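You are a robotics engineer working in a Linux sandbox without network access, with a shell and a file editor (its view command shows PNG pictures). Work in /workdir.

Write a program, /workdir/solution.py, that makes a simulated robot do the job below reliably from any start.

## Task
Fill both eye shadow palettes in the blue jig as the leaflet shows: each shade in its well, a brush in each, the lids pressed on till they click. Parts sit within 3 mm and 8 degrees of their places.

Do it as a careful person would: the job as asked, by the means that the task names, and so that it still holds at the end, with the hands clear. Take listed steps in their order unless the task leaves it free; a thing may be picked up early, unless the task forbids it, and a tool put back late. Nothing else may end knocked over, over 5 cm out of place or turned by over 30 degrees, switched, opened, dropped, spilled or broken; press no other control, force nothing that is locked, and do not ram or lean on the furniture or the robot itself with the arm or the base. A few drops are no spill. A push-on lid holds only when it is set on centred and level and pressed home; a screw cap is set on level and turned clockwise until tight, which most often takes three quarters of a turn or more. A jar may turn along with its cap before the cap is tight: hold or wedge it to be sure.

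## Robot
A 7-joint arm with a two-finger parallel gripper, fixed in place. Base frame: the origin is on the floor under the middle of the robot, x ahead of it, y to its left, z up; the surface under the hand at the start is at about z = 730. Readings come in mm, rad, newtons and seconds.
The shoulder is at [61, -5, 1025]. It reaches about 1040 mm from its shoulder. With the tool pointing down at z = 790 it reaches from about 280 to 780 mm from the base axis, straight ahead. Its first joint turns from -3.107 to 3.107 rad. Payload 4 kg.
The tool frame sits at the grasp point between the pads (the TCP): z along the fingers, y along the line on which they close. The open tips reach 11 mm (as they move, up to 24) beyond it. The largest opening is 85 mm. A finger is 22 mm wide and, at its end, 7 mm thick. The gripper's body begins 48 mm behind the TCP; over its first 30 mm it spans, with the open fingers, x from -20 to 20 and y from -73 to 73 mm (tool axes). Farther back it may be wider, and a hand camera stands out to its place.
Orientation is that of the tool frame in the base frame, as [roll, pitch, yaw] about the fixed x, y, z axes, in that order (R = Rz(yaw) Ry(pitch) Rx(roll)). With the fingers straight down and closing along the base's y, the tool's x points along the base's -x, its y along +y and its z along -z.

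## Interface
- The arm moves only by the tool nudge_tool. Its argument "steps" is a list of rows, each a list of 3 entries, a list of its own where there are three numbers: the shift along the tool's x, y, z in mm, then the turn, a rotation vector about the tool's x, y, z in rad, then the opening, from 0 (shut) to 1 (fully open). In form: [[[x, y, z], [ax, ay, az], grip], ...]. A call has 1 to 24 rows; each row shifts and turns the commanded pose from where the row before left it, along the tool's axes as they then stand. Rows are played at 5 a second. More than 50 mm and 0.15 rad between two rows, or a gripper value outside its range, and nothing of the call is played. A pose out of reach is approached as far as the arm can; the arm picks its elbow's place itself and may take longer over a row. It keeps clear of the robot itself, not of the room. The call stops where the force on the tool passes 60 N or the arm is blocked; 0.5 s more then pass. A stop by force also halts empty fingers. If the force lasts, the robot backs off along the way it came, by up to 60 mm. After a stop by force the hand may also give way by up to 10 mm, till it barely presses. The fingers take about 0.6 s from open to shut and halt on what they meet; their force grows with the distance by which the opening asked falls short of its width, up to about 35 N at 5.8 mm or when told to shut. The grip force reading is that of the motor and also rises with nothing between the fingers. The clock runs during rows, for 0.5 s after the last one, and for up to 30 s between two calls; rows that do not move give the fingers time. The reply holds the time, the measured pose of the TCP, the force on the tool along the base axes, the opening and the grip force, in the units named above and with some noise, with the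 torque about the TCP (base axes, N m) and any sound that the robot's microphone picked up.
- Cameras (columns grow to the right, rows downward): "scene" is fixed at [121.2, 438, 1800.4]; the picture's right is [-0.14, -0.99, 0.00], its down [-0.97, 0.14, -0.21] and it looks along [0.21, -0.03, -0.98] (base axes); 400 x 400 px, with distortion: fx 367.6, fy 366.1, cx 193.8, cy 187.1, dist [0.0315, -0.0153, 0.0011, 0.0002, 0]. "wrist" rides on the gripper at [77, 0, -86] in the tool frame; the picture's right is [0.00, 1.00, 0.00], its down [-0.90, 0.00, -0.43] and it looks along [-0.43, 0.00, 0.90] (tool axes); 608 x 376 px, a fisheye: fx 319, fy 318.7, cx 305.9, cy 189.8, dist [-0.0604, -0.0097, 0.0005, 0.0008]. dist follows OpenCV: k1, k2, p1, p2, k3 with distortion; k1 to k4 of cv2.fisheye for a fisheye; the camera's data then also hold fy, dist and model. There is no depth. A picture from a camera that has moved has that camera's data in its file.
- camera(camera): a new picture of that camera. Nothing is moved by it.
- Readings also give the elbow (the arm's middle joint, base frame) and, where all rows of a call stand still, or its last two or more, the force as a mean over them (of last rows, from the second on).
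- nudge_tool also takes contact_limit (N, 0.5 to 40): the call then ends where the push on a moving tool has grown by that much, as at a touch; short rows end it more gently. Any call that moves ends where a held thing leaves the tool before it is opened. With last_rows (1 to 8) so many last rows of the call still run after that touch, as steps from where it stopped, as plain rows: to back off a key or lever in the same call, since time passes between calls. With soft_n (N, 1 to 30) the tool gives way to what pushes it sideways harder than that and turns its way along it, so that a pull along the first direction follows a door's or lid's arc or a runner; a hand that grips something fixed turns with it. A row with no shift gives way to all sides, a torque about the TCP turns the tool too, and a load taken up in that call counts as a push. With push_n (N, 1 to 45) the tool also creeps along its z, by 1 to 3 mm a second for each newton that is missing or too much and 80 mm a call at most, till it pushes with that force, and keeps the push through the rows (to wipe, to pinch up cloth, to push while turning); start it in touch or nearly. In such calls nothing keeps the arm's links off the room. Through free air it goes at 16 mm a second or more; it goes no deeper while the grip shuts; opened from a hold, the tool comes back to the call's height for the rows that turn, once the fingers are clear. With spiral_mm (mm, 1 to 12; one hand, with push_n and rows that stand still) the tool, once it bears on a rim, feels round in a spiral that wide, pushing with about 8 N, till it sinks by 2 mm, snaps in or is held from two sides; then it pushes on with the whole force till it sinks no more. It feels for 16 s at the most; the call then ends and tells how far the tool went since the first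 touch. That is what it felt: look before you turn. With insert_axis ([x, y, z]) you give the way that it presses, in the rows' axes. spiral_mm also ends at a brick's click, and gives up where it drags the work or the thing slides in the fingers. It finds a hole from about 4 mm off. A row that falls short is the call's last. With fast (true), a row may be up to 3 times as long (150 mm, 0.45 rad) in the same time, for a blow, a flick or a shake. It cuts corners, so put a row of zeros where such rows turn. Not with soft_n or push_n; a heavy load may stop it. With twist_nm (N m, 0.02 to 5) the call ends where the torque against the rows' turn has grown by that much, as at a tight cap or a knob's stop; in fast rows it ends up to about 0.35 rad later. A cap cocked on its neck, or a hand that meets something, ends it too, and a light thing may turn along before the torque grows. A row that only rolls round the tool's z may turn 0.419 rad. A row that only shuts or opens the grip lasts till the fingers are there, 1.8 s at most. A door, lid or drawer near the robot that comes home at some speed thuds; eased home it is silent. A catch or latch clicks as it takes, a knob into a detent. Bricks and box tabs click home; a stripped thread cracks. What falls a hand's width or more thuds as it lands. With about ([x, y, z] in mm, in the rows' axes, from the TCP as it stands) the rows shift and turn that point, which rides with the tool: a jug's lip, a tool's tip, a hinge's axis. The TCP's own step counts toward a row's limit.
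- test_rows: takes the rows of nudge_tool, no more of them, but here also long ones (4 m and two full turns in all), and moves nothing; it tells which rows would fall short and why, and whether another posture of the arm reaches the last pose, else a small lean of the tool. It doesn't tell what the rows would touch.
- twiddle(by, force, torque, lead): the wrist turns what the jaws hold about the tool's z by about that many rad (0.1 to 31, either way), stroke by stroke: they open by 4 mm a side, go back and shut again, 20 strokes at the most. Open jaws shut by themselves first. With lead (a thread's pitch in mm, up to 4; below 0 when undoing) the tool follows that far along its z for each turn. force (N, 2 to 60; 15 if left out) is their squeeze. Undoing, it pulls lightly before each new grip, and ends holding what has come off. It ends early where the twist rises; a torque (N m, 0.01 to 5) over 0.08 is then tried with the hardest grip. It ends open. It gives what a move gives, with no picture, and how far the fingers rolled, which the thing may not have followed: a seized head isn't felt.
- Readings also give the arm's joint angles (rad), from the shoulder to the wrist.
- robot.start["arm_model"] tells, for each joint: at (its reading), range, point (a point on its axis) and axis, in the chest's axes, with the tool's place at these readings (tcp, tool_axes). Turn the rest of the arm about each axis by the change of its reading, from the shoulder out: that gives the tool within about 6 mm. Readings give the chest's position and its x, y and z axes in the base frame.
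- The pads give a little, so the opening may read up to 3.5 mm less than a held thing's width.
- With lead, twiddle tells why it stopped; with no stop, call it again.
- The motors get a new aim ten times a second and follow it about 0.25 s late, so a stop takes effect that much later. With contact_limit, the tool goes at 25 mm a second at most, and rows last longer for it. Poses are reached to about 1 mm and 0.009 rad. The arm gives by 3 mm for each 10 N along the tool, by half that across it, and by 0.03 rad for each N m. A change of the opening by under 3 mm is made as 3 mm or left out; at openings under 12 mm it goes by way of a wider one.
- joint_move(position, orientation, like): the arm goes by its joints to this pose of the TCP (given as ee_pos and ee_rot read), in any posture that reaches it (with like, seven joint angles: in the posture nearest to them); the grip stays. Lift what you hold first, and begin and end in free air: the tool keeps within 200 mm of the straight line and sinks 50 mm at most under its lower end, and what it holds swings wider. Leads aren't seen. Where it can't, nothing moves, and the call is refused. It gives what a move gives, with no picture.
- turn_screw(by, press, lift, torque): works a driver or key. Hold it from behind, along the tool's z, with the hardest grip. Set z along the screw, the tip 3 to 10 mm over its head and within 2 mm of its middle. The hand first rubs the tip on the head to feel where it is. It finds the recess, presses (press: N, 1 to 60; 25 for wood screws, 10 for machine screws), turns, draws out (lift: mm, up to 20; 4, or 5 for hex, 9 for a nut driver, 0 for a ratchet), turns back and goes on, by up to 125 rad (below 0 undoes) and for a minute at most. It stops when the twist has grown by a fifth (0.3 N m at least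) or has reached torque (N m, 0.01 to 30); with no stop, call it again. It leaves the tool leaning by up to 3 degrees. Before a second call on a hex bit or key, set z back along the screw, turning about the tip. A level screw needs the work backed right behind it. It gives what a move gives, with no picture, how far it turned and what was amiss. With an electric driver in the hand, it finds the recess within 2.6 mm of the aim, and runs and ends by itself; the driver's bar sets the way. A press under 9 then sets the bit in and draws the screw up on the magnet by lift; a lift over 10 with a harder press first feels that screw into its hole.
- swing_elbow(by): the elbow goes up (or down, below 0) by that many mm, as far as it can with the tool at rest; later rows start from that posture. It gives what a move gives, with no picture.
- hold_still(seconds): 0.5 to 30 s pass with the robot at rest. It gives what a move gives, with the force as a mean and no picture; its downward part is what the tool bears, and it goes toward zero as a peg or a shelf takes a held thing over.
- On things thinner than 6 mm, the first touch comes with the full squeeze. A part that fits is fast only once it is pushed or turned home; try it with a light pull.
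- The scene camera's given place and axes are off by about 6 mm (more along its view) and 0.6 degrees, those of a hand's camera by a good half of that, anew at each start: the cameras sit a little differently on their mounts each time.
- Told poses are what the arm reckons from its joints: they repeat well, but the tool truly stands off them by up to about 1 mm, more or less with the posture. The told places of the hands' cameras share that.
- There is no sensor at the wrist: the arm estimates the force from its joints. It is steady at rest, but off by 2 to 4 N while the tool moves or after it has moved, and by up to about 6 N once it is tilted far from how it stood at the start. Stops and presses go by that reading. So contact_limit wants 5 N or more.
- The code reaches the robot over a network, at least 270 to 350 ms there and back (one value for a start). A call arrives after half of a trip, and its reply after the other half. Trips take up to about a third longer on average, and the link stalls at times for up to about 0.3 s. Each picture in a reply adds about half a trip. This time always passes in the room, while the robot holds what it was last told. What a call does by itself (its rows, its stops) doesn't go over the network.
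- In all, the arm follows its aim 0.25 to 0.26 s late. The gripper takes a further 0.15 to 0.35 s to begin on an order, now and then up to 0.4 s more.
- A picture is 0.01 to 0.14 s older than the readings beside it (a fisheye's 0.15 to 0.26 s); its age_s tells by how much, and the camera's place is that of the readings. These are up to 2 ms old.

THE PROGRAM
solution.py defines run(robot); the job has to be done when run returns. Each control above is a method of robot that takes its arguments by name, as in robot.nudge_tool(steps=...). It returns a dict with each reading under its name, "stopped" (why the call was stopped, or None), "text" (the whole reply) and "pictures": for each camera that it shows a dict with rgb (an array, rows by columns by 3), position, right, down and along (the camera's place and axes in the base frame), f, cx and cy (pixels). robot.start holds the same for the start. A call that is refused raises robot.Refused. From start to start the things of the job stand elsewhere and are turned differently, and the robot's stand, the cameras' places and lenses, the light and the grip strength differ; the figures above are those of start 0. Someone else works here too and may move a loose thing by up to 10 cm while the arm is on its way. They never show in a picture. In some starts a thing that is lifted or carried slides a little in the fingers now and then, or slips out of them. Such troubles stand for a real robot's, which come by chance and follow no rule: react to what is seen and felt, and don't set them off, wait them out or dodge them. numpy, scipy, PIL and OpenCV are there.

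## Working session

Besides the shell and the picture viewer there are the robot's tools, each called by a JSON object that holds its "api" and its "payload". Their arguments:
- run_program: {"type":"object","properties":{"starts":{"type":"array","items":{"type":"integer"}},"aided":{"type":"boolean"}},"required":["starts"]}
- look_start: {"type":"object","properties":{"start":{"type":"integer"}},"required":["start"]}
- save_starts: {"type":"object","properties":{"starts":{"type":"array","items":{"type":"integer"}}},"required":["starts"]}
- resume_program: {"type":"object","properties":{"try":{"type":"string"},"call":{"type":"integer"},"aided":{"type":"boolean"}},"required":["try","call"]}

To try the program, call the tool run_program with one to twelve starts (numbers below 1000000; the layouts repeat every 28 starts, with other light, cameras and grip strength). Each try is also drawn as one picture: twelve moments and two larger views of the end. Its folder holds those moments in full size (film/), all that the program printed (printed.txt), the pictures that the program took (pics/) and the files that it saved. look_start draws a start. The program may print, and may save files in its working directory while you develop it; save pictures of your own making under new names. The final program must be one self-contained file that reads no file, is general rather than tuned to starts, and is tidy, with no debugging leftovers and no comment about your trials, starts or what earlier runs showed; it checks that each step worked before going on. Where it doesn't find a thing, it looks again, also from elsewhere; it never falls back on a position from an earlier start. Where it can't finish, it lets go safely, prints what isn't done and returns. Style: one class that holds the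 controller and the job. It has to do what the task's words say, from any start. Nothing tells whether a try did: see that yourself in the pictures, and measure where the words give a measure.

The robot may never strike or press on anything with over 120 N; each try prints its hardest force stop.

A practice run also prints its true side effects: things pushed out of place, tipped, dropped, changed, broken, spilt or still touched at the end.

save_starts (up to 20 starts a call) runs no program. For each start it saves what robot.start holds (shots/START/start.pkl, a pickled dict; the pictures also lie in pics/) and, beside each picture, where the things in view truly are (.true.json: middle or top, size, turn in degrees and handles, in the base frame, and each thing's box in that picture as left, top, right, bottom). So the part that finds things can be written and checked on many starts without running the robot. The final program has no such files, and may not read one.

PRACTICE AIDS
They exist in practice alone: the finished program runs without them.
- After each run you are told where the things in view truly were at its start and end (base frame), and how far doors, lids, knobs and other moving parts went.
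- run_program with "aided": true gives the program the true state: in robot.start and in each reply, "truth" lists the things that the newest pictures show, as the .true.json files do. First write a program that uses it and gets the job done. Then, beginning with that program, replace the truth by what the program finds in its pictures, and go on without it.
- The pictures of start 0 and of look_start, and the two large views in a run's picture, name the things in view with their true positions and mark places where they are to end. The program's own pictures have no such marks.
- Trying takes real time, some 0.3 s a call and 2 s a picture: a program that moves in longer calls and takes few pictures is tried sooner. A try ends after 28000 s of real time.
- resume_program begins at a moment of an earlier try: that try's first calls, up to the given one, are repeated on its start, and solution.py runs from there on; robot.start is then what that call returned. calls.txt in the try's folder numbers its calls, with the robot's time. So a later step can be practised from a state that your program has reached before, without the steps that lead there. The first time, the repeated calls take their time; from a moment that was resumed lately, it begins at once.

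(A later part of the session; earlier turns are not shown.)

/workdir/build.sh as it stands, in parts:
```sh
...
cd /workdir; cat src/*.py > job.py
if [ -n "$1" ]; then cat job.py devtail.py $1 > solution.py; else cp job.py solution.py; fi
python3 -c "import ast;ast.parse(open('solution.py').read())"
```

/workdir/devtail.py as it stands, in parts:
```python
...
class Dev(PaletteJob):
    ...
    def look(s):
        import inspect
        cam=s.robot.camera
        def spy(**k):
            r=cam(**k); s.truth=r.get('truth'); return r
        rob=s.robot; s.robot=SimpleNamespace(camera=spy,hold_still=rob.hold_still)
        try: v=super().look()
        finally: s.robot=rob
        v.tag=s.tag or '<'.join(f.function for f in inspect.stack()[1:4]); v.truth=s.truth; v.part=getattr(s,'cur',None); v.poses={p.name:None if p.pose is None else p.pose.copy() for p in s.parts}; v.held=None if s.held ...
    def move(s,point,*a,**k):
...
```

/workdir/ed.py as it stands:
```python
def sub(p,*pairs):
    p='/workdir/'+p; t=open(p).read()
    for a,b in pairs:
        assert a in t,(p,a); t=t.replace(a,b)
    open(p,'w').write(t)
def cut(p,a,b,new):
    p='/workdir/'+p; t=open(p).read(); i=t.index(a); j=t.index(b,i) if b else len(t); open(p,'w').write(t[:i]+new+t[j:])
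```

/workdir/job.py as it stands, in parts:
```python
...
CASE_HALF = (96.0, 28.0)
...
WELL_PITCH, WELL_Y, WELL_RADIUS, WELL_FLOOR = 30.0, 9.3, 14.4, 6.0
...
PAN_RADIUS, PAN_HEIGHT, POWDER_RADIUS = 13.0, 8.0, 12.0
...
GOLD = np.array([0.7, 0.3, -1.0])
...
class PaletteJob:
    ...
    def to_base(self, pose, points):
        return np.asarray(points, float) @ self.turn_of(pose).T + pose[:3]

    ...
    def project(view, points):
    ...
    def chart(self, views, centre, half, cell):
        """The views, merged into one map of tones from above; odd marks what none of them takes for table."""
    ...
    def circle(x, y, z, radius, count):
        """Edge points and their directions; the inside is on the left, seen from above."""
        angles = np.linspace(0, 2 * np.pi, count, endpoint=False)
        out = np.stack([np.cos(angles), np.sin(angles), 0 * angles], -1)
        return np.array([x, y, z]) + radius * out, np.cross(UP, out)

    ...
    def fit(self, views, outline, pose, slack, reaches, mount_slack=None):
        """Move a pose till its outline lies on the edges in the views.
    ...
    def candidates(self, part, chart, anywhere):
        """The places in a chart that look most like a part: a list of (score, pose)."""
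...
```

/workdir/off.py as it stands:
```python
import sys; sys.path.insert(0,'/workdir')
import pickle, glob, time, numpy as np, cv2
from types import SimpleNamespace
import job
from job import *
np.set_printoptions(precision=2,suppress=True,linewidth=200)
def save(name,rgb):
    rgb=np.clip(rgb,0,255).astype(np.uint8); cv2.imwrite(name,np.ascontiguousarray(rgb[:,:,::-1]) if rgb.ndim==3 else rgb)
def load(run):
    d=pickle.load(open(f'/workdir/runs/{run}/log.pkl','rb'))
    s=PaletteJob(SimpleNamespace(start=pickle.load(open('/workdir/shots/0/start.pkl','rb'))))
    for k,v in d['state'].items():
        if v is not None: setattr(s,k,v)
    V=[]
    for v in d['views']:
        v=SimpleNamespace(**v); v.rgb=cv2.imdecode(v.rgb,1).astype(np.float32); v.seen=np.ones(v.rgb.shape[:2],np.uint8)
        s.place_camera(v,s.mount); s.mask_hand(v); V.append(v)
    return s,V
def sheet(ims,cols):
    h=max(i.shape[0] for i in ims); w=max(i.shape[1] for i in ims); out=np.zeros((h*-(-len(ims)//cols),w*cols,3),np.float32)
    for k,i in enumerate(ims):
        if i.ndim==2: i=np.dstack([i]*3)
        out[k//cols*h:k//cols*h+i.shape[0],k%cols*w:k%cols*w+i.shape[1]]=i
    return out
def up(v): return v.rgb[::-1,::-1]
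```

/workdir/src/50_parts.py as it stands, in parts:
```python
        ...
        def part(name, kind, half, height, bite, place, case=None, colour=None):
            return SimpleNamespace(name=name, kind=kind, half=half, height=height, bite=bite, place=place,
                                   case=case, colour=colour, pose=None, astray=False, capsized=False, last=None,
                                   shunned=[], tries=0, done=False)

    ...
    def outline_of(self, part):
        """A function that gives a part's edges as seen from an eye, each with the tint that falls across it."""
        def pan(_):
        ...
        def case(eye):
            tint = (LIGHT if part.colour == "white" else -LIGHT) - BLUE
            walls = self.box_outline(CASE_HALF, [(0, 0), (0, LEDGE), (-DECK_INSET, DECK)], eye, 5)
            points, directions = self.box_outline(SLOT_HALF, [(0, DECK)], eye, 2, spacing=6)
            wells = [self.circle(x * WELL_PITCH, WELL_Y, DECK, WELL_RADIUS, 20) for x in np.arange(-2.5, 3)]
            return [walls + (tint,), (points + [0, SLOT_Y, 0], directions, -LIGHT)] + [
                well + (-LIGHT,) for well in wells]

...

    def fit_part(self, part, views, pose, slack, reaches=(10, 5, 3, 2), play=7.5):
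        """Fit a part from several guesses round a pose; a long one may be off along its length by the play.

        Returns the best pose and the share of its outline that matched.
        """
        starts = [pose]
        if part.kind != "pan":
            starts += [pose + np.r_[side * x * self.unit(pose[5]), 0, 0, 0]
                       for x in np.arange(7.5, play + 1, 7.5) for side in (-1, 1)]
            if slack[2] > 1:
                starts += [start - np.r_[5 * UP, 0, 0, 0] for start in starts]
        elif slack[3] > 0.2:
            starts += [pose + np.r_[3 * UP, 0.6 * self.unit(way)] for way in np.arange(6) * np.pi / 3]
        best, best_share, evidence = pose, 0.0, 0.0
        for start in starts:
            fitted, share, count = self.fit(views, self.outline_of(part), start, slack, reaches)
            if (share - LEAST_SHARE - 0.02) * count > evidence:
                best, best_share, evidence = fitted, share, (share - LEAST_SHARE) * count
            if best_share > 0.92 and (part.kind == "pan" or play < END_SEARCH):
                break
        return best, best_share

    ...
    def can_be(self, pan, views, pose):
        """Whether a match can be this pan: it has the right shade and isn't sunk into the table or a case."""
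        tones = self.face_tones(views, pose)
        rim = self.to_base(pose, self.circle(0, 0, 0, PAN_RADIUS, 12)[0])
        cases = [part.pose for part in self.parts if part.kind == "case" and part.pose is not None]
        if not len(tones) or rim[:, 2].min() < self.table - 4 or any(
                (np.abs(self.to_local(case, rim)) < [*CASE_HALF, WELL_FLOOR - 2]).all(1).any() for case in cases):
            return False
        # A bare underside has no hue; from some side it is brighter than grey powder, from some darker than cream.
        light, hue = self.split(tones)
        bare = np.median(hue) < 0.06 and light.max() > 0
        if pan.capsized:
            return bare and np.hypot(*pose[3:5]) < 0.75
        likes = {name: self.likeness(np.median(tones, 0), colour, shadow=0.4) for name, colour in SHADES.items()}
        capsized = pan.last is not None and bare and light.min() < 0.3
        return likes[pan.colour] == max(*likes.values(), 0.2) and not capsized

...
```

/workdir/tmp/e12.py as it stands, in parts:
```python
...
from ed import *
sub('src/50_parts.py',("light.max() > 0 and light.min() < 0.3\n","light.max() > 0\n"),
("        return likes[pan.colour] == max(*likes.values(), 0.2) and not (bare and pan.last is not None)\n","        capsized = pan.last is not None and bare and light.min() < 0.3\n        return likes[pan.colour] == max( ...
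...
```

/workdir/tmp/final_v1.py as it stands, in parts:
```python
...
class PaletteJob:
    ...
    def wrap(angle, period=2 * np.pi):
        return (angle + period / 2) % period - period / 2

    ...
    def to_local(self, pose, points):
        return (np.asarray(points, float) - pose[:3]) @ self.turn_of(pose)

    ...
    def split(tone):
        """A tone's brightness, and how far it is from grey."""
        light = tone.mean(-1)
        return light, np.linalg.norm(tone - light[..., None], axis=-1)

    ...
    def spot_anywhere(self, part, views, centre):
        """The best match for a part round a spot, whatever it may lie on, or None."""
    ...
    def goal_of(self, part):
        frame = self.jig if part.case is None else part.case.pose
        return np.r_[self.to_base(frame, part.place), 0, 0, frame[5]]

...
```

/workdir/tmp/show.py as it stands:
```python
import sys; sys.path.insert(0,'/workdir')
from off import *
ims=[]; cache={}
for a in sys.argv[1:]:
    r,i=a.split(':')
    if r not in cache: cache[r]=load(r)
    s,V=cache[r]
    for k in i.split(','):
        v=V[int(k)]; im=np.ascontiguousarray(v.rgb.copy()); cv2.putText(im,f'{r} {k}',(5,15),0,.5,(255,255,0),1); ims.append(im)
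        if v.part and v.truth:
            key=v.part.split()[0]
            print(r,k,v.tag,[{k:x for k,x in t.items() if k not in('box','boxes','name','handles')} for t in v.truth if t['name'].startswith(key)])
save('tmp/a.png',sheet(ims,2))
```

{"api": "run_program", "payload": {"starts": [52,10,21], "aided": true}}

```text
start 52: the program ran to its end; ended at 2478 s after 1165 calls; force stops 0; side effects: none; picture: runs/028_start52/film.png
truly, at the start (base frame, mm): white palette case middle [43.0, 449.0, 735.0], turned -41.0 degrees; cream eye shadow middle [501.0, 199.0, 734.0], turned -31.0 degrees; gold eye shadow middle [680.0, 113.0, 734.0], turned 158.0 degrees; orange eye shadow middle [486.0, 401.0, 734.0], turned 145.0 degrees; pink eye shadow middle [390.0, 128.0, 734.0], turned -107.0 degrees; red eye shadow middle [194.0, 376.0, 734.0], turned -110.0 degrees; brown eye shadow middle [562.0, 164.0, 734.0], turned 45.0 degrees; double-ended brush middle [240.0, 245.0, 743.0], turned -36.0 degrees; black palette case middle [94.0, 540.0, 735.0], turned 142.0 degrees; grey eye shadow middle [585.0, 73.0, 734.0], turned 143.0 degrees; green eye shadow middle [525.0, 112.0, 734.0], turned 57.0 degrees; teal eye shadow middle [660.0, 234.0, 734.0], turned 154.0 degrees; blue eye shadow middle [452.0, 62.0, 734.0], turned -149.0 degrees; purple eye shadow middle [410.0, 250.0, 734.0], turned 13.0 degrees; black eye shadow middle [325.0, 174.0, 734.0], turned -174.0 degrees; double-ended brush middle [263.0, 278.0, 743.0], turned -36.0 degrees
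truly, at the end (base frame, mm): white palette case middle [308.0, 372.0, 741.0], turned -45.0 degrees; cream eye shadow middle [262.0, 431.0, 746.0], turned -37.0 degrees; gold eye shadow middle [283.0, 411.0, 746.0], turned -114.0 degrees; orange eye shadow middle [304.0, 389.0, 746.0], turned -125.0 degrees; pink eye shadow middle [325.0, 368.0, 746.0], turned -106.0 degrees; red eye shadow middle [347.0, 347.0, 746.0], turned -109.0 degrees; brown eye shadow middle [368.0, 326.0, 746.0], turned 44.0 degrees; double-ended brush middle [359.0, 420.0, 749.0], turned -45.0 degrees; black palette case middle [371.0, 434.0, 741.0], turned -45.0 degrees; grey eye shadow middle [325.0, 494.0, 746.0], turned 143.0 degrees; green eye shadow middle [346.0, 473.0, 746.0], turned 132.0 degrees; teal eye shadow middle [367.0, 451.0, 746.0], turned 154.0 degrees; blue eye shadow middle [389.0, 431.0, 746.0], turned -146.0 degrees; purple eye shadow middle [410.0, 409.0, 746.0], turned -1.0 degrees; black eye shadow middle [431.0, 388.0, 746.0], turned -175.0 degrees; double-ended brush middle [296.0, 362.0, 746.0], turned 135.0 degrees
Not done: lid of the black case, lid of the white case.

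start 10: the program did not end by itself; ended at 5901 s after 2783 calls; force stops 0; side effects: none; picture: runs/028_start10/film.png
truly, at the start (base frame, mm): white palette case middle [104.0, 499.0, 735.0], turned 137.0 degrees; cream eye shadow middle [656.0, 281.0, 734.0], turned -43.0 degrees; gold eye shadow middle [589.0, 382.0, 734.0], turned -45.0 degrees; orange eye shadow middle [525.0, 511.0, 734.0], turned 158.0 degrees; pink eye shadow middle [540.0, 258.0, 734.0], turned 130.0 degrees; red eye shadow middle [462.0, 296.0, 734.0], turned -104.0 degrees; brown eye shadow middle [464.0, 167.0, 734.0], turned 141.0 degrees; double-ended brush middle [216.0, 320.0, 743.0], turned -47.0 degrees; black palette case middle [129.0, 600.0, 735.0], turned -40.0 degrees; grey eye shadow middle [330.0, 234.0, 734.0], turned -103.0 degrees; green eye shadow middle [597.0, 141.0, 734.0], turned -177.0 degrees; teal eye shadow middle [462.0, 85.0, 734.0], turned -171.0 degrees; blue eye shadow middle [398.0, 303.0, 734.0], turned -35.0 degrees; purple eye shadow middle [375.0, 666.0, 734.0], turned -89.0 degrees; black eye shadow middle [511.0, 399.0, 734.0], turned -32.0 degrees; double-ended brush middle [245.0, 348.0, 743.0], turned -47.0 degrees
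truly, at the end (base frame, mm): white palette case middle [136.0, 478.0, 735.0], turned -47.0 degrees; cream eye shadow middle [92.0, 539.0, 740.0], turned -45.0 degrees; gold eye shadow middle [113.0, 518.0, 740.0], turned 35.0 degrees; orange eye shadow middle [133.0, 496.0, 740.0], turned 95.0 degrees; pink eye shadow middle [154.0, 474.0, 740.0], turned 129.0 degrees; brown eye shadow middle [195.0, 431.0, 740.0], turned 142.0 degrees; double-ended brush middle [126.0, 467.0, 740.0], turned -46.0 degrees; black palette case middle [372.0, 506.0, 741.0], turned -45.0 degrees; grey eye shadow middle [326.0, 566.0, 746.0], turned -103.0 degrees; green eye shadow middle [347.0, 544.0, 746.0], turned -104.0 degrees; teal eye shadow middle [368.0, 524.0, 746.0], turned -171.0 degrees; blue eye shadow middle [389.0, 502.0, 746.0], turned -35.0 degrees; purple eye shadow middle [410.0, 481.0, 746.0], turned -89.0 degrees; black eye shadow middle [431.0, 459.0, 746.0], turned -32.0 degrees; double-ended brush middle [361.0, 495.0, 746.0], turned -45.0 degrees; clear palette lid middle [146.0, 478.0, 745.0], turned -44.0 degrees

start 21: the program ran to its end; ended at 6864 s after 3123 calls; force stops 0; side effects: none; picture: runs/028_start21/film.png
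truly, at the start (base frame, mm): white palette case middle [251.0, 480.0, 735.0], turned -41.0 degrees; cream eye shadow middle [537.0, 178.0, 734.0], turned -161.0 degrees; gold eye shadow middle [643.0, 488.0, 734.0], turned 2.0 degrees; orange eye shadow middle [740.0, 71.0, 734.0], turned 145.0 degrees; pink eye shadow middle [652.0, 279.0, 734.0], turned 156.0 degrees; red eye shadow middle [608.0, 181.0, 734.0], turned -137.0 degrees; brown eye shadow middle [761.0, 419.0, 734.0], turned -93.0 degrees; double-ended brush middle [411.0, 296.0, 743.0], turned -53.0 degrees; black palette case middle [313.0, 550.0, 735.0], turned 128.0 degrees; grey eye shadow middle [537.0, 252.0, 734.0], turned -110.0 degrees; green eye shadow middle [664.0, 205.0, 734.0], turned -143.0 degrees; teal eye shadow middle [754.0, 265.0, 734.0], turned -90.0 degrees; blue eye shadow middle [470.0, 180.0, 734.0], turned -135.0 degrees; purple eye shadow middle [572.0, 567.0, 734.0], turned -8.0 degrees; black eye shadow middle [718.0, 225.0, 734.0], turned 141.0 degrees; double-ended brush middle [443.0, 321.0, 743.0], turned -53.0 degrees
truly, at the end (base frame, mm): white palette case middle [295.0, 454.0, 735.0], turned -39.0 degrees; cream eye shadow middle [243.0, 508.0, 740.0], turned -134.0 degrees; gold eye shadow middle [266.0, 489.0, 740.0], turned -65.0 degrees; orange eye shadow middle [290.0, 470.0, 740.0], turned 152.0 degrees; pink eye shadow middle [313.0, 451.0, 740.0], turned 144.0 degrees; red eye shadow middle [336.0, 433.0, 740.0], turned -30.0 degrees; brown eye shadow middle [545.0, 360.0, 740.0], turned 27.0 degrees; double-ended brush middle [537.0, 459.0, 746.0], turned -45.0 degrees; black palette case middle [547.0, 470.0, 741.0], turned -45.0 degrees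; grey eye shadow middle [501.0, 530.0, 746.0], turned -109.0 degrees; green eye shadow middle [522.0, 509.0, 746.0], turned -133.0 degrees; teal eye shadow middle [544.0, 488.0, 746.0], turned -121.0 degrees; blue eye shadow middle [564.0, 467.0, 746.0], turned -132.0 degrees; purple eye shadow middle [586.0, 445.0, 746.0], turned -144.0 degrees; black eye shadow middle [607.0, 424.0, 746.0], turned 141.0 degrees; double-ended brush middle [287.0, 441.0, 740.0], turned -39.0 degrees
Not done: cream pan, gold pan, orange pan, pink pan, red pan, brown pan, brush of the white case, lid of the black case, lid of the white case.
```

```bash
cd /workdir && for r in 028_start52 028_start10 028_start21; do ./st.py -a $r | awk '/^==/{print} /^lid/{f=1} f' | head -16 | cut -c1-420; done
```

```text
== 028_start52
lid blackC   m132(-10.6,10.7,-0.1 t-0,-1 s0.87) !DROP [-12.0,63.0] !FAIL test drop
lid blackC   !look_for 133 [371,435,736,2,0,315] astray l0.00R T16.9 !FAIL it is not in the fingers
lid blackC   !look_for 136 [371,434,736,3,0,315] astray l0.00R T18.3 !FAIL it is not in the fingers
lid blackC   !look_for 139 [371,435,735,4,0,315] astray l0.00R T13.9 !FAIL it is not in the fingers
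lid blackC   !look_for 142 [371,435,735,2,0,315] astray l0.00R T12.0 !FAIL it is not in the fingers
lid blackC   !look_for 145 [371,434,735,2,0,315] astray l0.00R T12.4 !FAIL it is not in the fingers
lid blackC   !look_for 148 [372,434,736,4,0,315] astray l0.00R T14.6 !FAIL it is not in the fingers
lid blackC   !look_for 151 [371,434,735,4,0,315] astray l0.00R T16.2 !FAIL it is not in the fingers
lid blackC   !look_for 154 [372,433,735,3,0,315] astray l0.00R T12.1 !FAIL it is not in the fingers
lid blackC   !look_for 157 [373,433,735,4,0,315] astray l0.00R T13.2 !FAIL it is not in the fingers
lid whiteC   m163(0.2,0.4,-0.2 t0,0 s0.98) !DROP [-44.0,-54.0] !FAIL test drop
lid whiteC   !look_for 164 [308,371,736,1,0,315] astray l0.00R T15.0 !FAIL it is not in the fingers
lid whiteC   !look_for 167 [308,371,735,3,0,315] astray l0.00R T13.6 !FAIL it is not in the fingers
lid whiteC   !look_for 170 [308,372,736,3,0,315] astray l0.00R T11.9 !FAIL it is not in the fingers
lid whiteC   !look_for 173 [308,372,736,2,0,315] astray l0.00R T16.1 !FAIL it is not in the fingers
== 028_start10
lid blackC   l0.24R T8.0
lid blackC   m164(0.1,-0.4,0.4 t0,0 s0.98) !DROP [-17.0,48.0] !FAIL test drop
lid blackC   !look_for 165 [362,520,750,1,-2,-37] astray !look_for 168 [363,520,749,2,-1,-37] astray l0.00R T8.8
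lid blackC   m172(-0.0,-0.5,0.1 t0,-1 s0.99) m173(0.1,-0.2,0.2 t0,-0 s1.00) T5.5 b174(0.4,-0.2,0.0 t0,0 s0.97) T6.4 !click True
lid whiteC   m178(0.1,-0.4,0.5 t-0,-0 s0.98) !DROP [-89.0,-69.0] !FAIL test drop
lid whiteC   !look_for 179 [307,442,736,-3,0,315] astray l0.00R T7.1
lid whiteC   !FAIL it is no longer where it was
lid whiteC   !look_for 183 [12,545,739,8,-4,-26] astray !look_for 186 [12,545,739,7,-4,-26] astray l0.00R T17.7
lid whiteC   m190(0.0,0.0,6.7 t-0,-3 s1.00) m191(-0.1,-0.1,1.3 t-0,-1 s0.95) b192(0.0,-0.3,0.0 t0,0 s0.97) !click False l0.00R T23.8
cream        !look_for 195 None CAPS !true [-240,-141,9] tilt 0 err !look_for 198 None CAPS !true [-240,-141,9] tilt 0 err !SURVEY missing ['gold pan','orange pan','red pan','brown pan'] !look_for 206 [70,541,736,-1,1,-45] astray !true [-240,-141,9] tilt 0 err [0,-1,0] l0.00R T13.5 !FAIL it is not in the fingers
cream        !look_for 209 [69,541,736,-2,1,-45] astray !true [-240,-141,9] tilt 0 err [-1,-1,0] l0.00R T13.6 !FAIL it is not in the fingers
cream        !look_for 212 [69,541,736,0,1,-45] astray !true [-240,-141,9] tilt 0 err [-1,-1,0] l0.00R T13.1 !FAIL it is not in the fingers
cream        !look_for 215 [70,541,736,-1,0,-45] astray !true [-240,-141,9] tilt 0 err [0,-1,0] l0.00R T13.0 !FAIL it is not in the fingers
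cream        !look_for 218 [70,542,736,-1,1,-45] astray !true [-240,-141,9] tilt 0 err [0,0,0] l0.00R T13.1 !FAIL it is not in the fingers
cream        !look_for 221 [69,541,736,-2,0,-45] astray !true [-240,-141,9] tilt 0 err [0,-1,0] l0.00R T13.7 !FAIL it is not in the fingers
== 028_start21
lid blackC   l-0.40R !FAIL it is not in the fingers
lid blackC   !look_for 141 [420,684,731,0,0,132] l-0.48R T8.5
lid blackC   m146(0.0,0.1,-0.2 t-0,0 s1.00) !DROP [-106.0,24.0] !FAIL test drop
lid blackC   !look_for 147 [548,470,735,1,0,315] astray !look_for 150 [548,471,736,3,0,315] astray l0.00R T21.8 !FAIL it is not in the fingers
lid blackC   !look_for 153 [548,470,736,3,0,315] astray l0.00R T17.8 !FAIL it is not in the fingers
lid blackC   !look_for 156 [548,471,735,3,0,315] astray l0.00R T13.4 !FAIL it is not in the fingers
lid blackC   !look_for 159 [548,470,736,2,0,315] astray l0.00R T14.5 !FAIL it is not in the fingers
lid blackC   !look_for 162 [548,470,735,2,0,315] astray l0.00R T9.2 !FAIL it is not in the fingers
lid blackC   !look_for 165 [548,470,736,3,0,315] astray l0.00R T15.2 !FAIL it is not in the fingers
lid blackC   !look_for 168 [548,470,736,2,0,315] astray l0.00R T14.4 !FAIL it is not in the fingers
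lid whiteC   m174(-0.3,-0.0,-0.7 t0,-0 s1.00) !DROP [-88.0,-4.0] !FAIL test drop
lid whiteC   !look_for 175 [485,406,736,1,0,315] astray !look_for 178 [484,406,735,1,0,315] astray l0.00R T18.6 !FAIL it is not in the fingers
lid whiteC   !look_for 181 [484,406,735,2,0,315] astray l0.00R T19.7 !FAIL it is not in the fingers
lid whiteC   !look_for 184 [484,406,736,2,0,315] astray l0.00R T11.1
lid whiteC   !FAIL it is no longer where it wasException ignored on flushing sys.stdout:
BrokenPipeError: [Errno 32] Broken pipe
```

View /workdir/runs/028_start52/film.png

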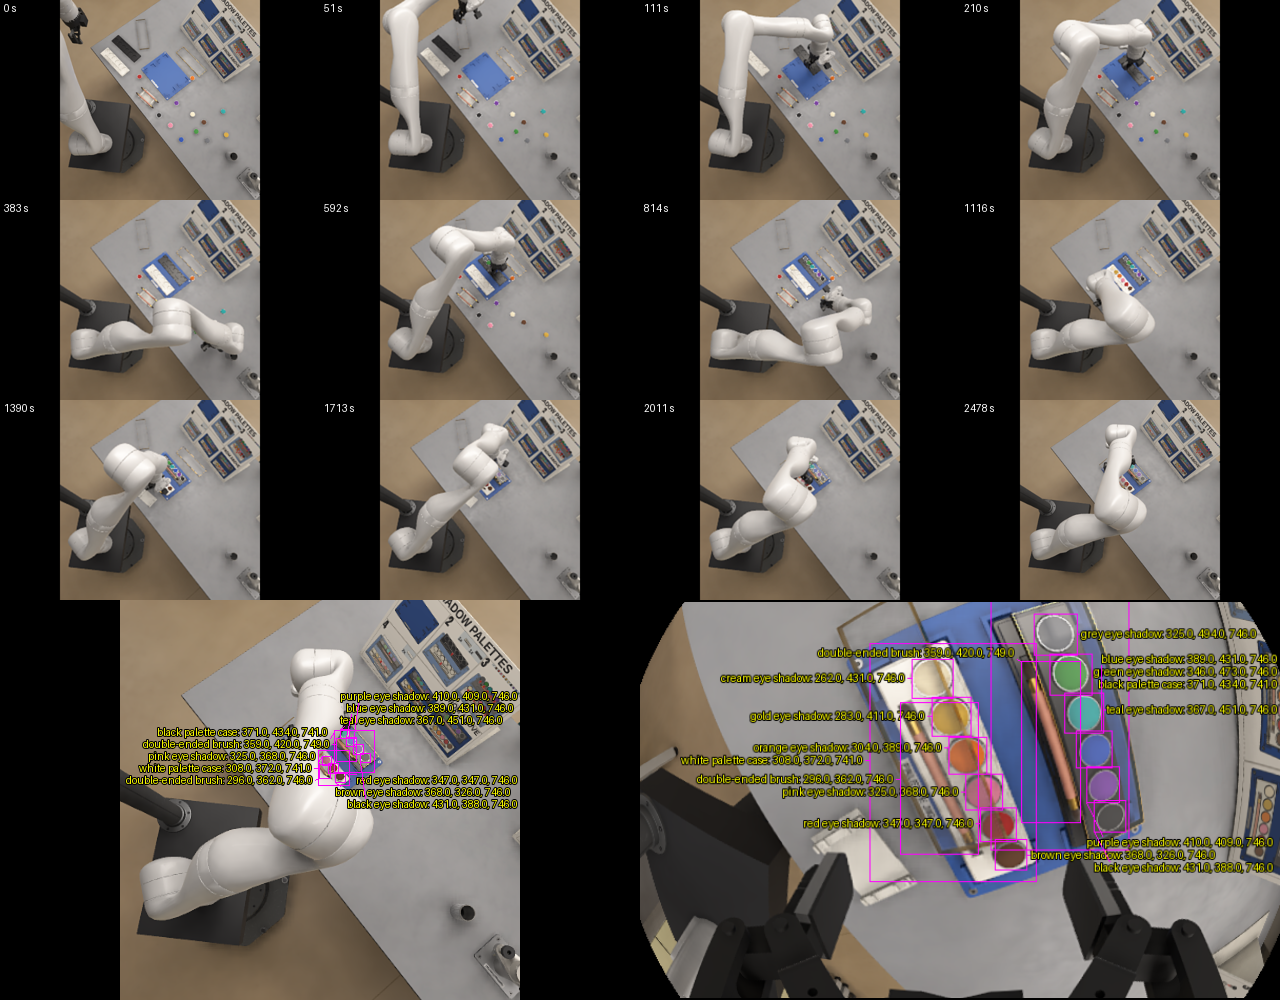

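```bash
cd /workdir && cat > tmp/t33.py <<'E'
import sys; sys.path.insert(0,'/workdir'); sys.path.insert(0,'/workdir/tmp')
from off import *
import final_v1
def ctx(s,v):
    for p in s.parts: p.pose=None if v.poses[p.name] is None else v.poses[p.name].copy()
    return {p.name:p for p in s.parts}[v.part]
for a in sys.argv[1:]:
    r,i=a.split(':'); s,V=load(r)
    for k in map(int,i.split(',')):
        for cls in (final_v1.PaletteJob,PaletteJob):
            s.__class__=cls; p=ctx(s,V[k]); p.pose=None
            c=s.goal_of(p); t0=time.time(); q=s.spot_anywhere(p,V[k:k+3],c)
            print(r,k,cls.__module__,None if q is None else np.r_[s.to_local(s.jig,q[:3]),np.degrees(q[3:5]),np.degrees(s.wrap(q[5]-s.jig[5],np.pi))].round(1),'%.0fs'%(time.time()-t0))
E
python3 tmp/t33.py 028_start52:133,164 028_start10:165,179 028_start21:147,175; python3 tmp/show.py 028_start52:133,165 028_start10:180 028_start21:148 >/dev/null
```

```text
028_start52 133 final_v1 [ 0.1 44.9  4.7  2.3  0.1 -0.1] 4s
028_start52 133 job [ 0.1 44.9  4.7  2.4  0.1 -0.1] 11s
028_start52 164 final_v1 [ -0.1 -44.8   5.    0.9   0.1   0. ] 8s
028_start52 164 job [ -0.1 -44.9   5.    1.    0.1   0. ] 17sTraceback (most recent call last):
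  File "/workdir/tmp/t33.py", line 8, in <module>
    r,i=a.split(':'); s,V=load(r)
                          ~~~~^^^
  File "/workdir/off.py", line 10, in load
    d=pickle.load(open(f'/workdir/runs/{run}/log.pkl','rb'))
                  ~~~~^^^^^^^^^^^^^^^^^^^^^^^^^^^^^^^^^^^^^
FileNotFoundError: [Errno 2] No such file or directory: '/workdir/runs/028_start10/log.pkl'
Traceback (most recent call last):
  File "/workdir/tmp/show.py", line 6, in <module>
    if r not in cache: cache[r]=load(r)
                                ~~~~^^^
  File "/workdir/off.py", line 10, in load
    d=pickle.load(open(f'/workdir/runs/{run}/log.pkl','rb'))
                  ~~~~^^^^^^^^^^^^^^^^^^^^^^^^^^^^^^^^^^^^^
FileNotFoundError: [Errno 2] No such file or directory: '/workdir/runs/028_start10/log.pkl'
```

View /workdir/tmp/a.png

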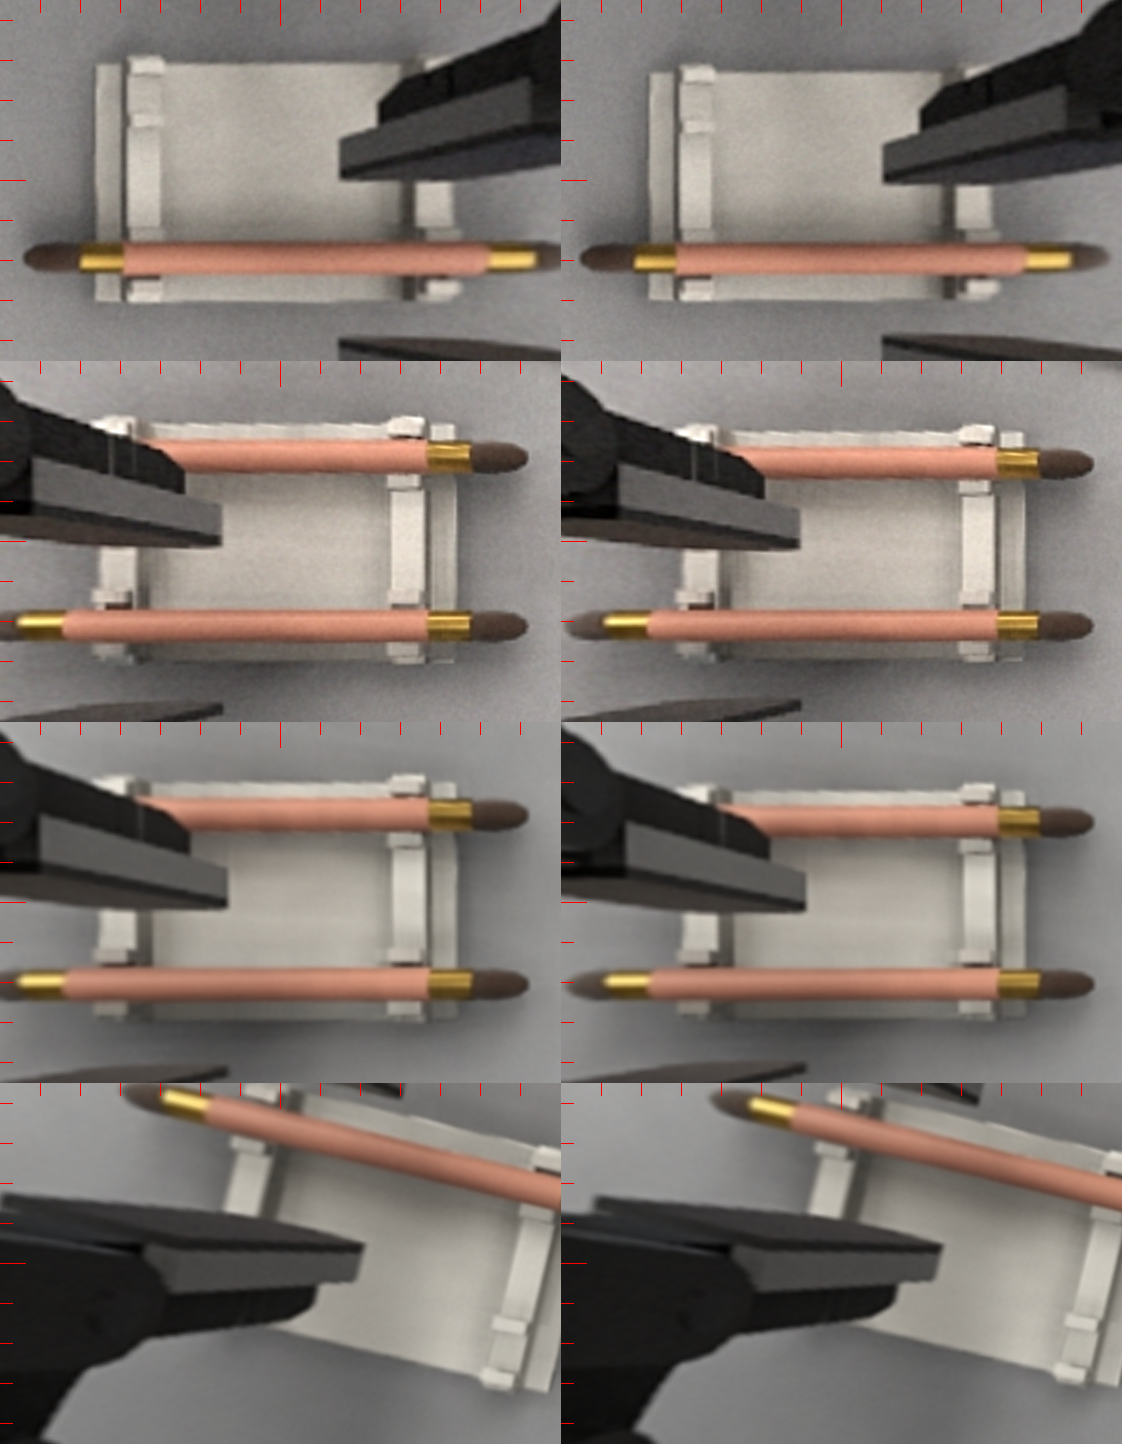

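```bash
cd /workdir && tail -5 runs/028_start10/printed.txt; ls runs/028_start10 runs/028_start21; tail -2 runs/028_start10/trace.txt | cut -c1-200; grep -c LOOK runs/028_start10/trace.txt runs/028_start21/trace.txt; free -m | head -2; python3 tmp/show.py 028_start52:133,134,164,165 028_start21:148,176 >/dev/null
```

```text
runs/028_start10:
calls.txt
film
film.png
pics
printed.txt
solution.py
trace.txt

runs/028_start21:
calls.txt
film
film.png
log.pkl
pics
printed.txt
solution.py
trace.txt
  mv 5898.7 [542.71, 341.67, 930.86] h -44.82 l 0.0 err [-3.81, -5.27, 0.14] [-0.99, -0.11] F [0.1, -1.1, -1.0] o 84.7 0.0 q [0.72, 0.75, 0.23, 1.13, -0.16, 1.28, 1.84]  
LOOK 644 look_from<survey<survey
runs/028_start10/trace.txt:645
runs/028_start21/trace.txt:681
               total        used        free      shared  buff/cache   available
Mem:            3984         445        3354          13         416        3539
```

View /workdir/tmp/a.png

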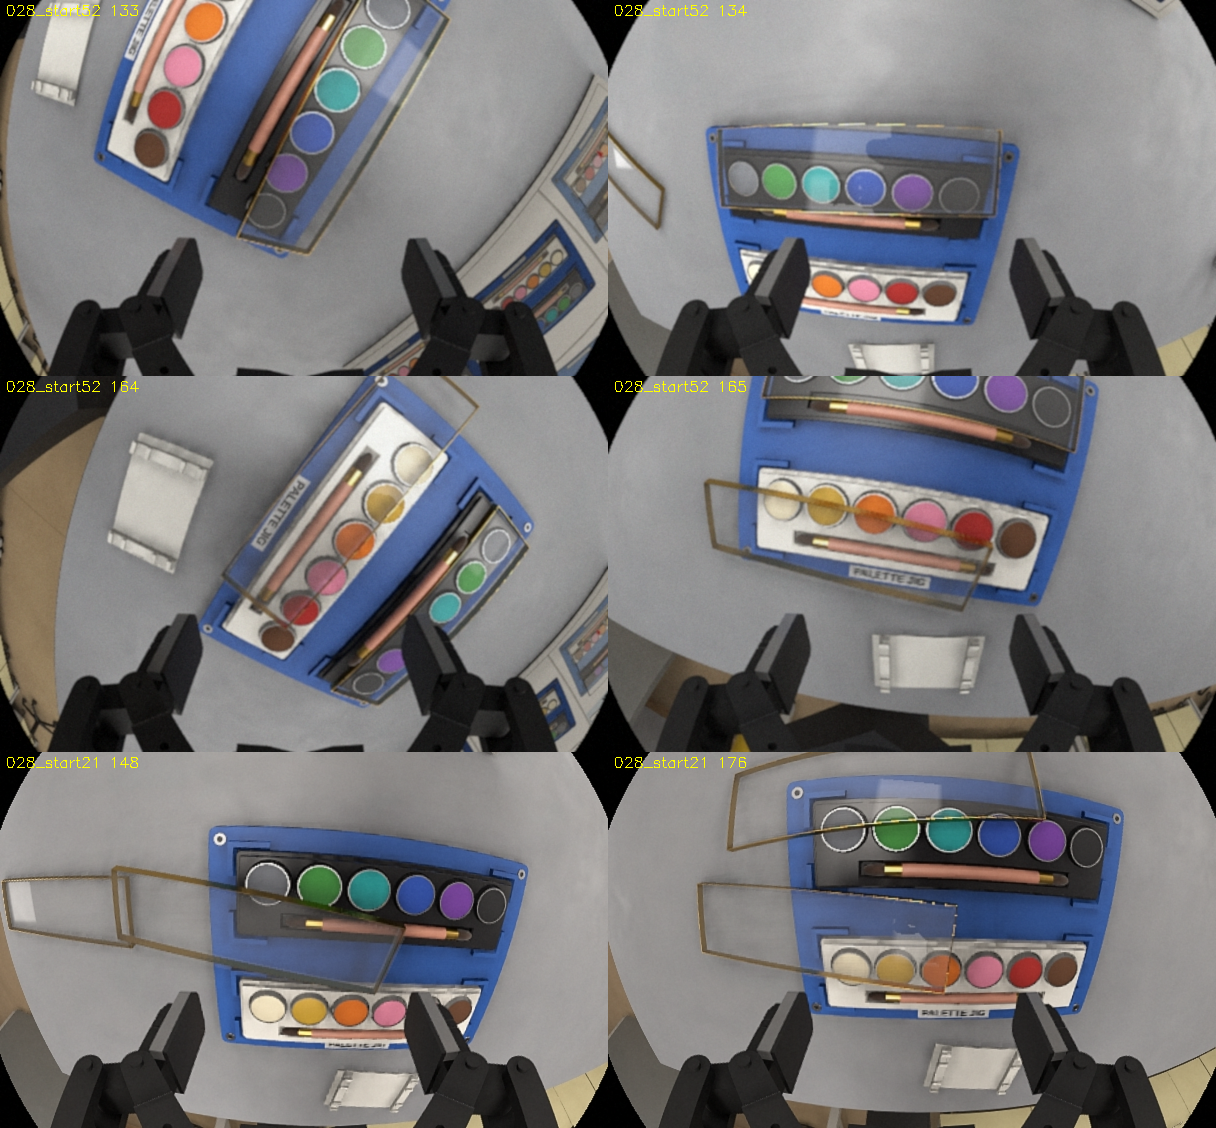

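```bash
cd /workdir && python3 - <<'E'
from ed import *
sub('src/50_parts.py',
("""            fitted, share, count = self.fit(views, self.outline_of(part), start, slack, reaches)
""","""            fitted, share, count = self.fit(views, self.outline_of(part), start, slack, reaches)
            # A case in the jig has the outline of a lid, but lies too deep to be one.
            if part.kind == "lid" and self.sunk(fitted, np.subtract(part.half, 8)):
                continue
"""),
("""        rim = self.to_base(pose, self.circle(0, 0, 0, PAN_RADIUS, 12)[0])
        cases = [part.pose for part in self.parts if part.kind == "case" and part.pose is not None]
        if not len(tones) or rim[:, 2].min() < self.table - 4 or any(
                (np.abs(self.to_local(case, rim)) < [*CASE_HALF, WELL_FLOOR - 2]).all(1).any() for case in cases):
            return False
""","""        if not len(tones) or self.sunk(pose, pan.half):
            return False
"""),
("""    def fit_part(self""","""    def sunk(self, pose, half):
        \"\"\"Whether an underside of this size would reach well into the table or into a case.\"\"\"
        rim = self.to_base(pose, self.circle(0, 0, 0, 1, 12)[0] * [*half, 0])
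        cases = [part.pose for part in self.parts if part.kind == "case" and part.pose is not None]
        return rim[:, 2].min() < self.table - 4 or any(
            (np.abs(self.to_local(case, rim)) < [*CASE_HALF, WELL_FLOOR - 2]).all(1).any() for case in cases)

    def fit_part(self"""))
sub('devtail.py',("v.index=len(s.log); s.log.append(v);","v.index=len(s.log); s.log.append(SimpleNamespace(**dict(vars(v),rgb=v.rgb.astype(np.uint8),seen=None)));"))
E
./build.sh; cat > tmp/t34.py <<'E'
import sys; sys.path.insert(0,'/workdir')
from off import *
ims=[]
for a in sys.argv[1:]:
    r,i=a.split(':'); s,V=load(r)
    for k in map(int,i.split(',')):
        v=V[k]
        for p in s.parts: p.pose=None if v.poses[p.name] is None else v.poses[p.name].copy()
        p={p.name:p for p in s.parts}[v.part]; p.pose=None
        c=np.mean([w.tcp for w in V[k:k+3]],0); t0=time.time(); q=s.spot_anywhere(p,V[k:k+3],c)
        sh=0 if q is None else s.fit(V[k:k+3],s.outline_of(p),q,[1,1,1,.01,.01,.01],(2,))[1]
        print(r,k,None if q is None else np.r_[s.to_local(s.jig,q[:3]),np.degrees(q[3:5]),np.degrees(s.wrap(q[5]-s.jig[5],np.pi))].round(1),'share %.2f %.0fs'%(sh,time.time()-t0),flush=True)
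        w=V[k+1]; im=np.ascontiguousarray(w.rgb.copy())
        if q is not None:
            for x in s.project(w,s.to_base(q,s.outline_of(p)(s.to_local(q,w.origin))[0][0]))[::2]: cv2.circle(im,tuple(x.round().astype(int)),1,(255,0,0),-1)
        cv2.putText(im,f'{r} {k}',(5,15),0,.5,(255,255,0),1); ims.append(im)
save('tmp/a.png',sheet(ims,2))
E
python3 tmp/t34.py 028_start52:133,157,164,173 028_start21:147,150,175,178
```

```text
028_start52 133 [  2.9  66.3  16.1 -17.4   1.5   2.7] share 0.67 9s
028_start52 157 [ 0.5 58.  13.3 -7.   0.4 -0.6] share 0.56 17s
028_start52 164 [ 0.4 54.4 13.3  0.4 -0.2 -0.1] share 0.49 16s
028_start52 173 [-0.  50.2 19.1  0.  -0.5 -0.2] share 0.56 18s
028_start21 147 [-90.6  24.8  15.7 -11.8   1.   -9.2] share 0.80 13s
028_start21 150 [-89.8  24.9  15.9 -11.6   0.8  -9.2] share 0.68 10s
028_start21 175 [-58.4  82.4   8.9 -22.5   0.1   5.8] share 0.92 19s
028_start21 178 [-59.9  86.7   4.  -22.6   0.2   5.8] share 0.75 16s
```

View /workdir/tmp/a.png

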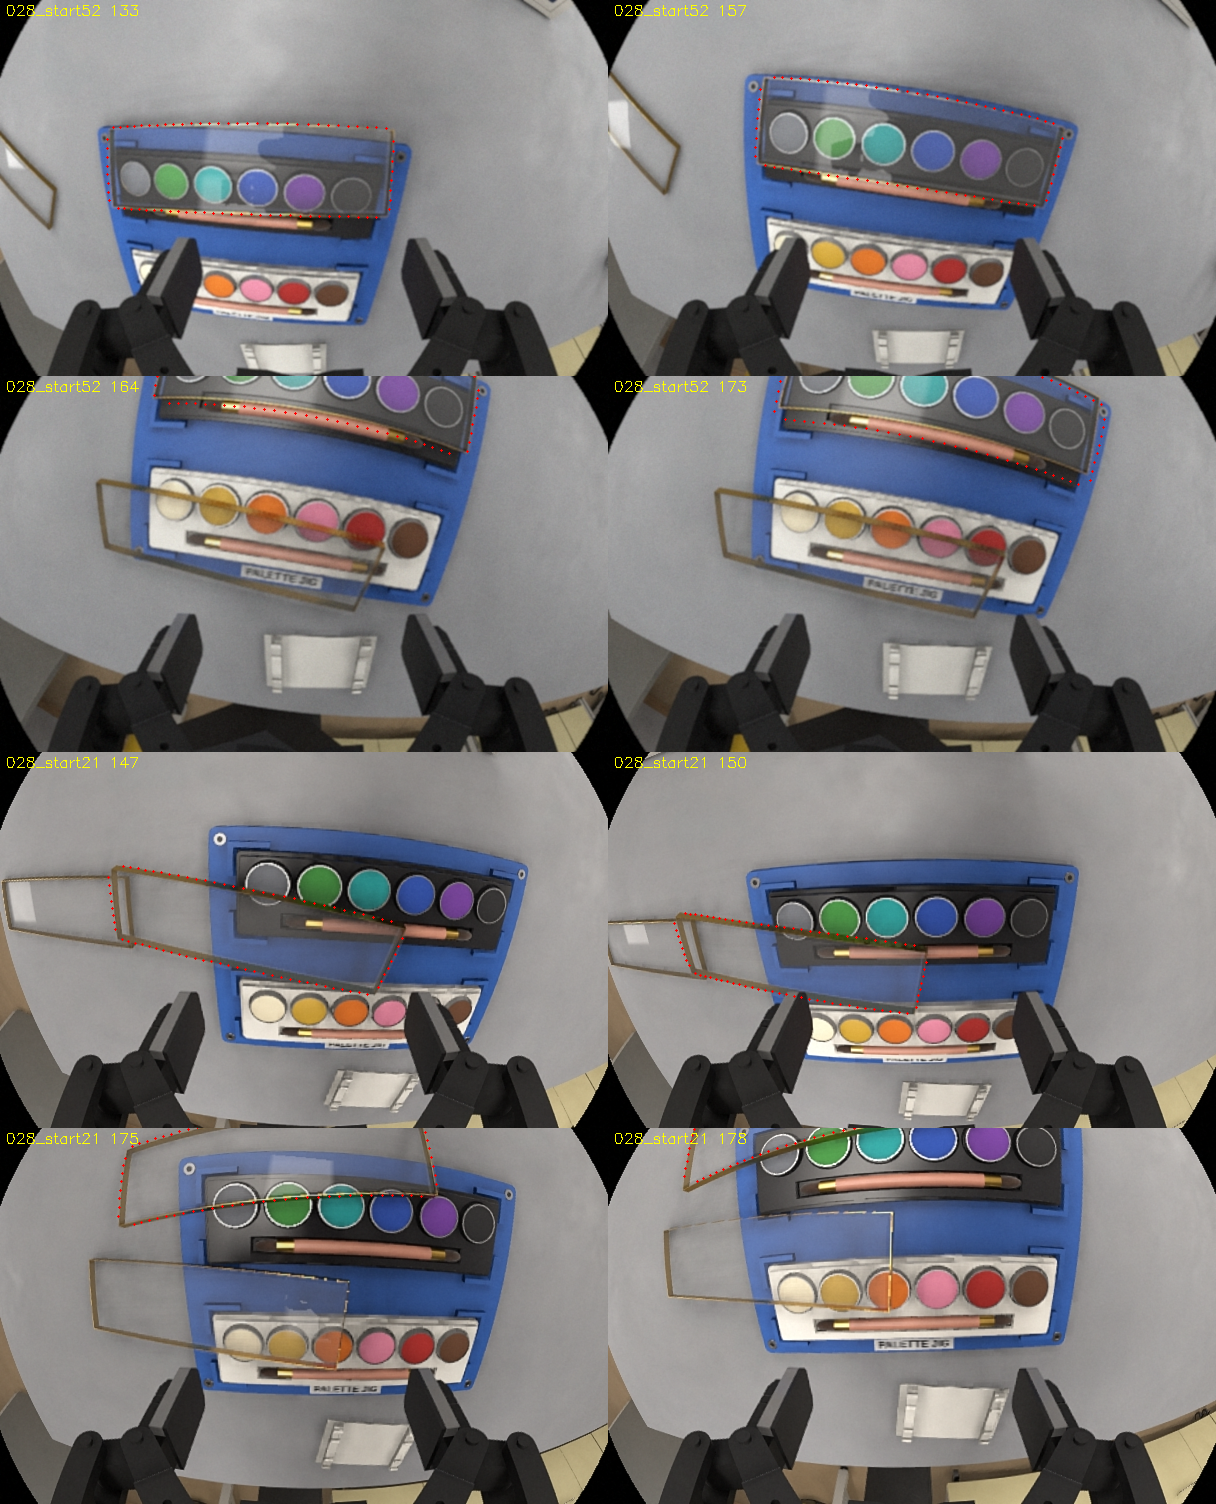

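```bash
cd /workdir && cat > tmp/t35.py <<'E'
import sys; sys.path.insert(0,'/workdir')
from off import *
r,k=sys.argv[1].split(':'); k=int(k); s,V=load(r); v=V[k]; W=V[k:k+3]
for p in s.parts: p.pose=None if v.poses[p.name] is None else v.poses[p.name].copy()
p={p.name:p for p in s.parts}[v.part]; p.pose=None
c=np.mean([w.tcp for w in W],0); ims=[]
f=lambda q:np.r_[s.to_local(s.jig,q[:3]),np.degrees(q[3:5]),np.degrees(s.wrap(q[5]-s.jig[5],np.pi))].round(0)
for level in s.table+np.array([9.,18.]):
    for w in W:
        ch=s.chart([w],np.r_[c[:2],level],(236,236),2)
        ins=np.clip(ndimage.white_tophat(ch.tone@GOLD,8)/0.15-0.3,0,1)*ch.seen
        ims.append(cv2.resize((255*ins).astype(np.float32)[::-1],None,fx=1.7,fy=1.7))
        for sc,g in s.candidates(p,ch,True):
            g[2]=level; q,sh=s.fit_part(p,W,g,np.array([5,5,5,.3,.1,.06])); print(w.index,'%.2f'%sc,f(g),f(q),'%.2f'%sh)
save('tmp/a.png',sheet(ims,3))
E
python3 tmp/t35.py 028_start52:164
```

```text
164 0.23 [ 2. 59.  9.  0.  0.  0.] [ 2. 59.  9.  0.  0.  0.] 0.00
164 0.13 [-44.   3.   9.   0.   0.  -2.] [-44.   3.   9.   0.   0.  -2.] 0.00
164 0.08 [ 42. -87.   9.   0.   0.   0.] [ 42. -87.   9.   0.   0.   0.] 0.00
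165 0.24 [-40. -59.   9.   0.   0.  -2.] [-40. -59.   9.   0.   0.  -2.] 0.00
165 0.19 [-44.  -3.   9.   0.   0.   0.] [-44.  -3.   9.   0.   0.   0.] 0.00
165 0.12 [ 2. 57.  9.  0.  0.  0.] [-0. 56. 12. -2. -1. -1.] 0.46
166 0.23 [-2. 57.  9.  0.  0.  0.] [-0. 56. 12. -2. -1. -1.] 0.46
166 0.13 [-36. -89.   9.   0.   0.   0.] [-36. -89.   9.   0.   0.   0.] 0.00
166 0.10 [-44.   1.   9.   0.   0.  -2.] [-44.   1.   9.   0.   0.  -2.] 0.00
164 0.15 [-6. 51. 18.  0.  0.  0.] [ 1. 50. 19. -0. -0. -0.] 0.53
164 0.14 [-34.  -3.  18.   0.   0.  -2.] [-34.  -3.  18.   0.   0.  -2.] 0.00
164 0.09 [ -4. -89.  18.   0.   0.   0.] [ -4. -89.  18.   0.   0.   0.] 0.00
165 0.26 [-46.  -1.  18.   0.   0.  -2.] [-46.  -1.  18.   0.   0.  -2.] 0.00
165 0.11 [-32. -55.  18.   0.   0.   0.] [-32. -55.  18.   0.   0.   0.] 0.00
165 0.09 [60.  1. 18.  0.  0.  3.] [60.  1. 18.  0.  0.  3.] 0.00
166 0.15 [ 8. 51. 18.  0.  0. -2.] [-1. 53. 15. -2.  3. -2.] 0.46
166 0.12 [-42.  -3.  18.   0.   0.  -2.] [-42.  -3.  18.   0.   0.  -2.] 0.00
166 0.12 [-24. -89.  18.   0.   0.   0.] [-24. -89.  18.   0.   0.   0.] 0.00
```

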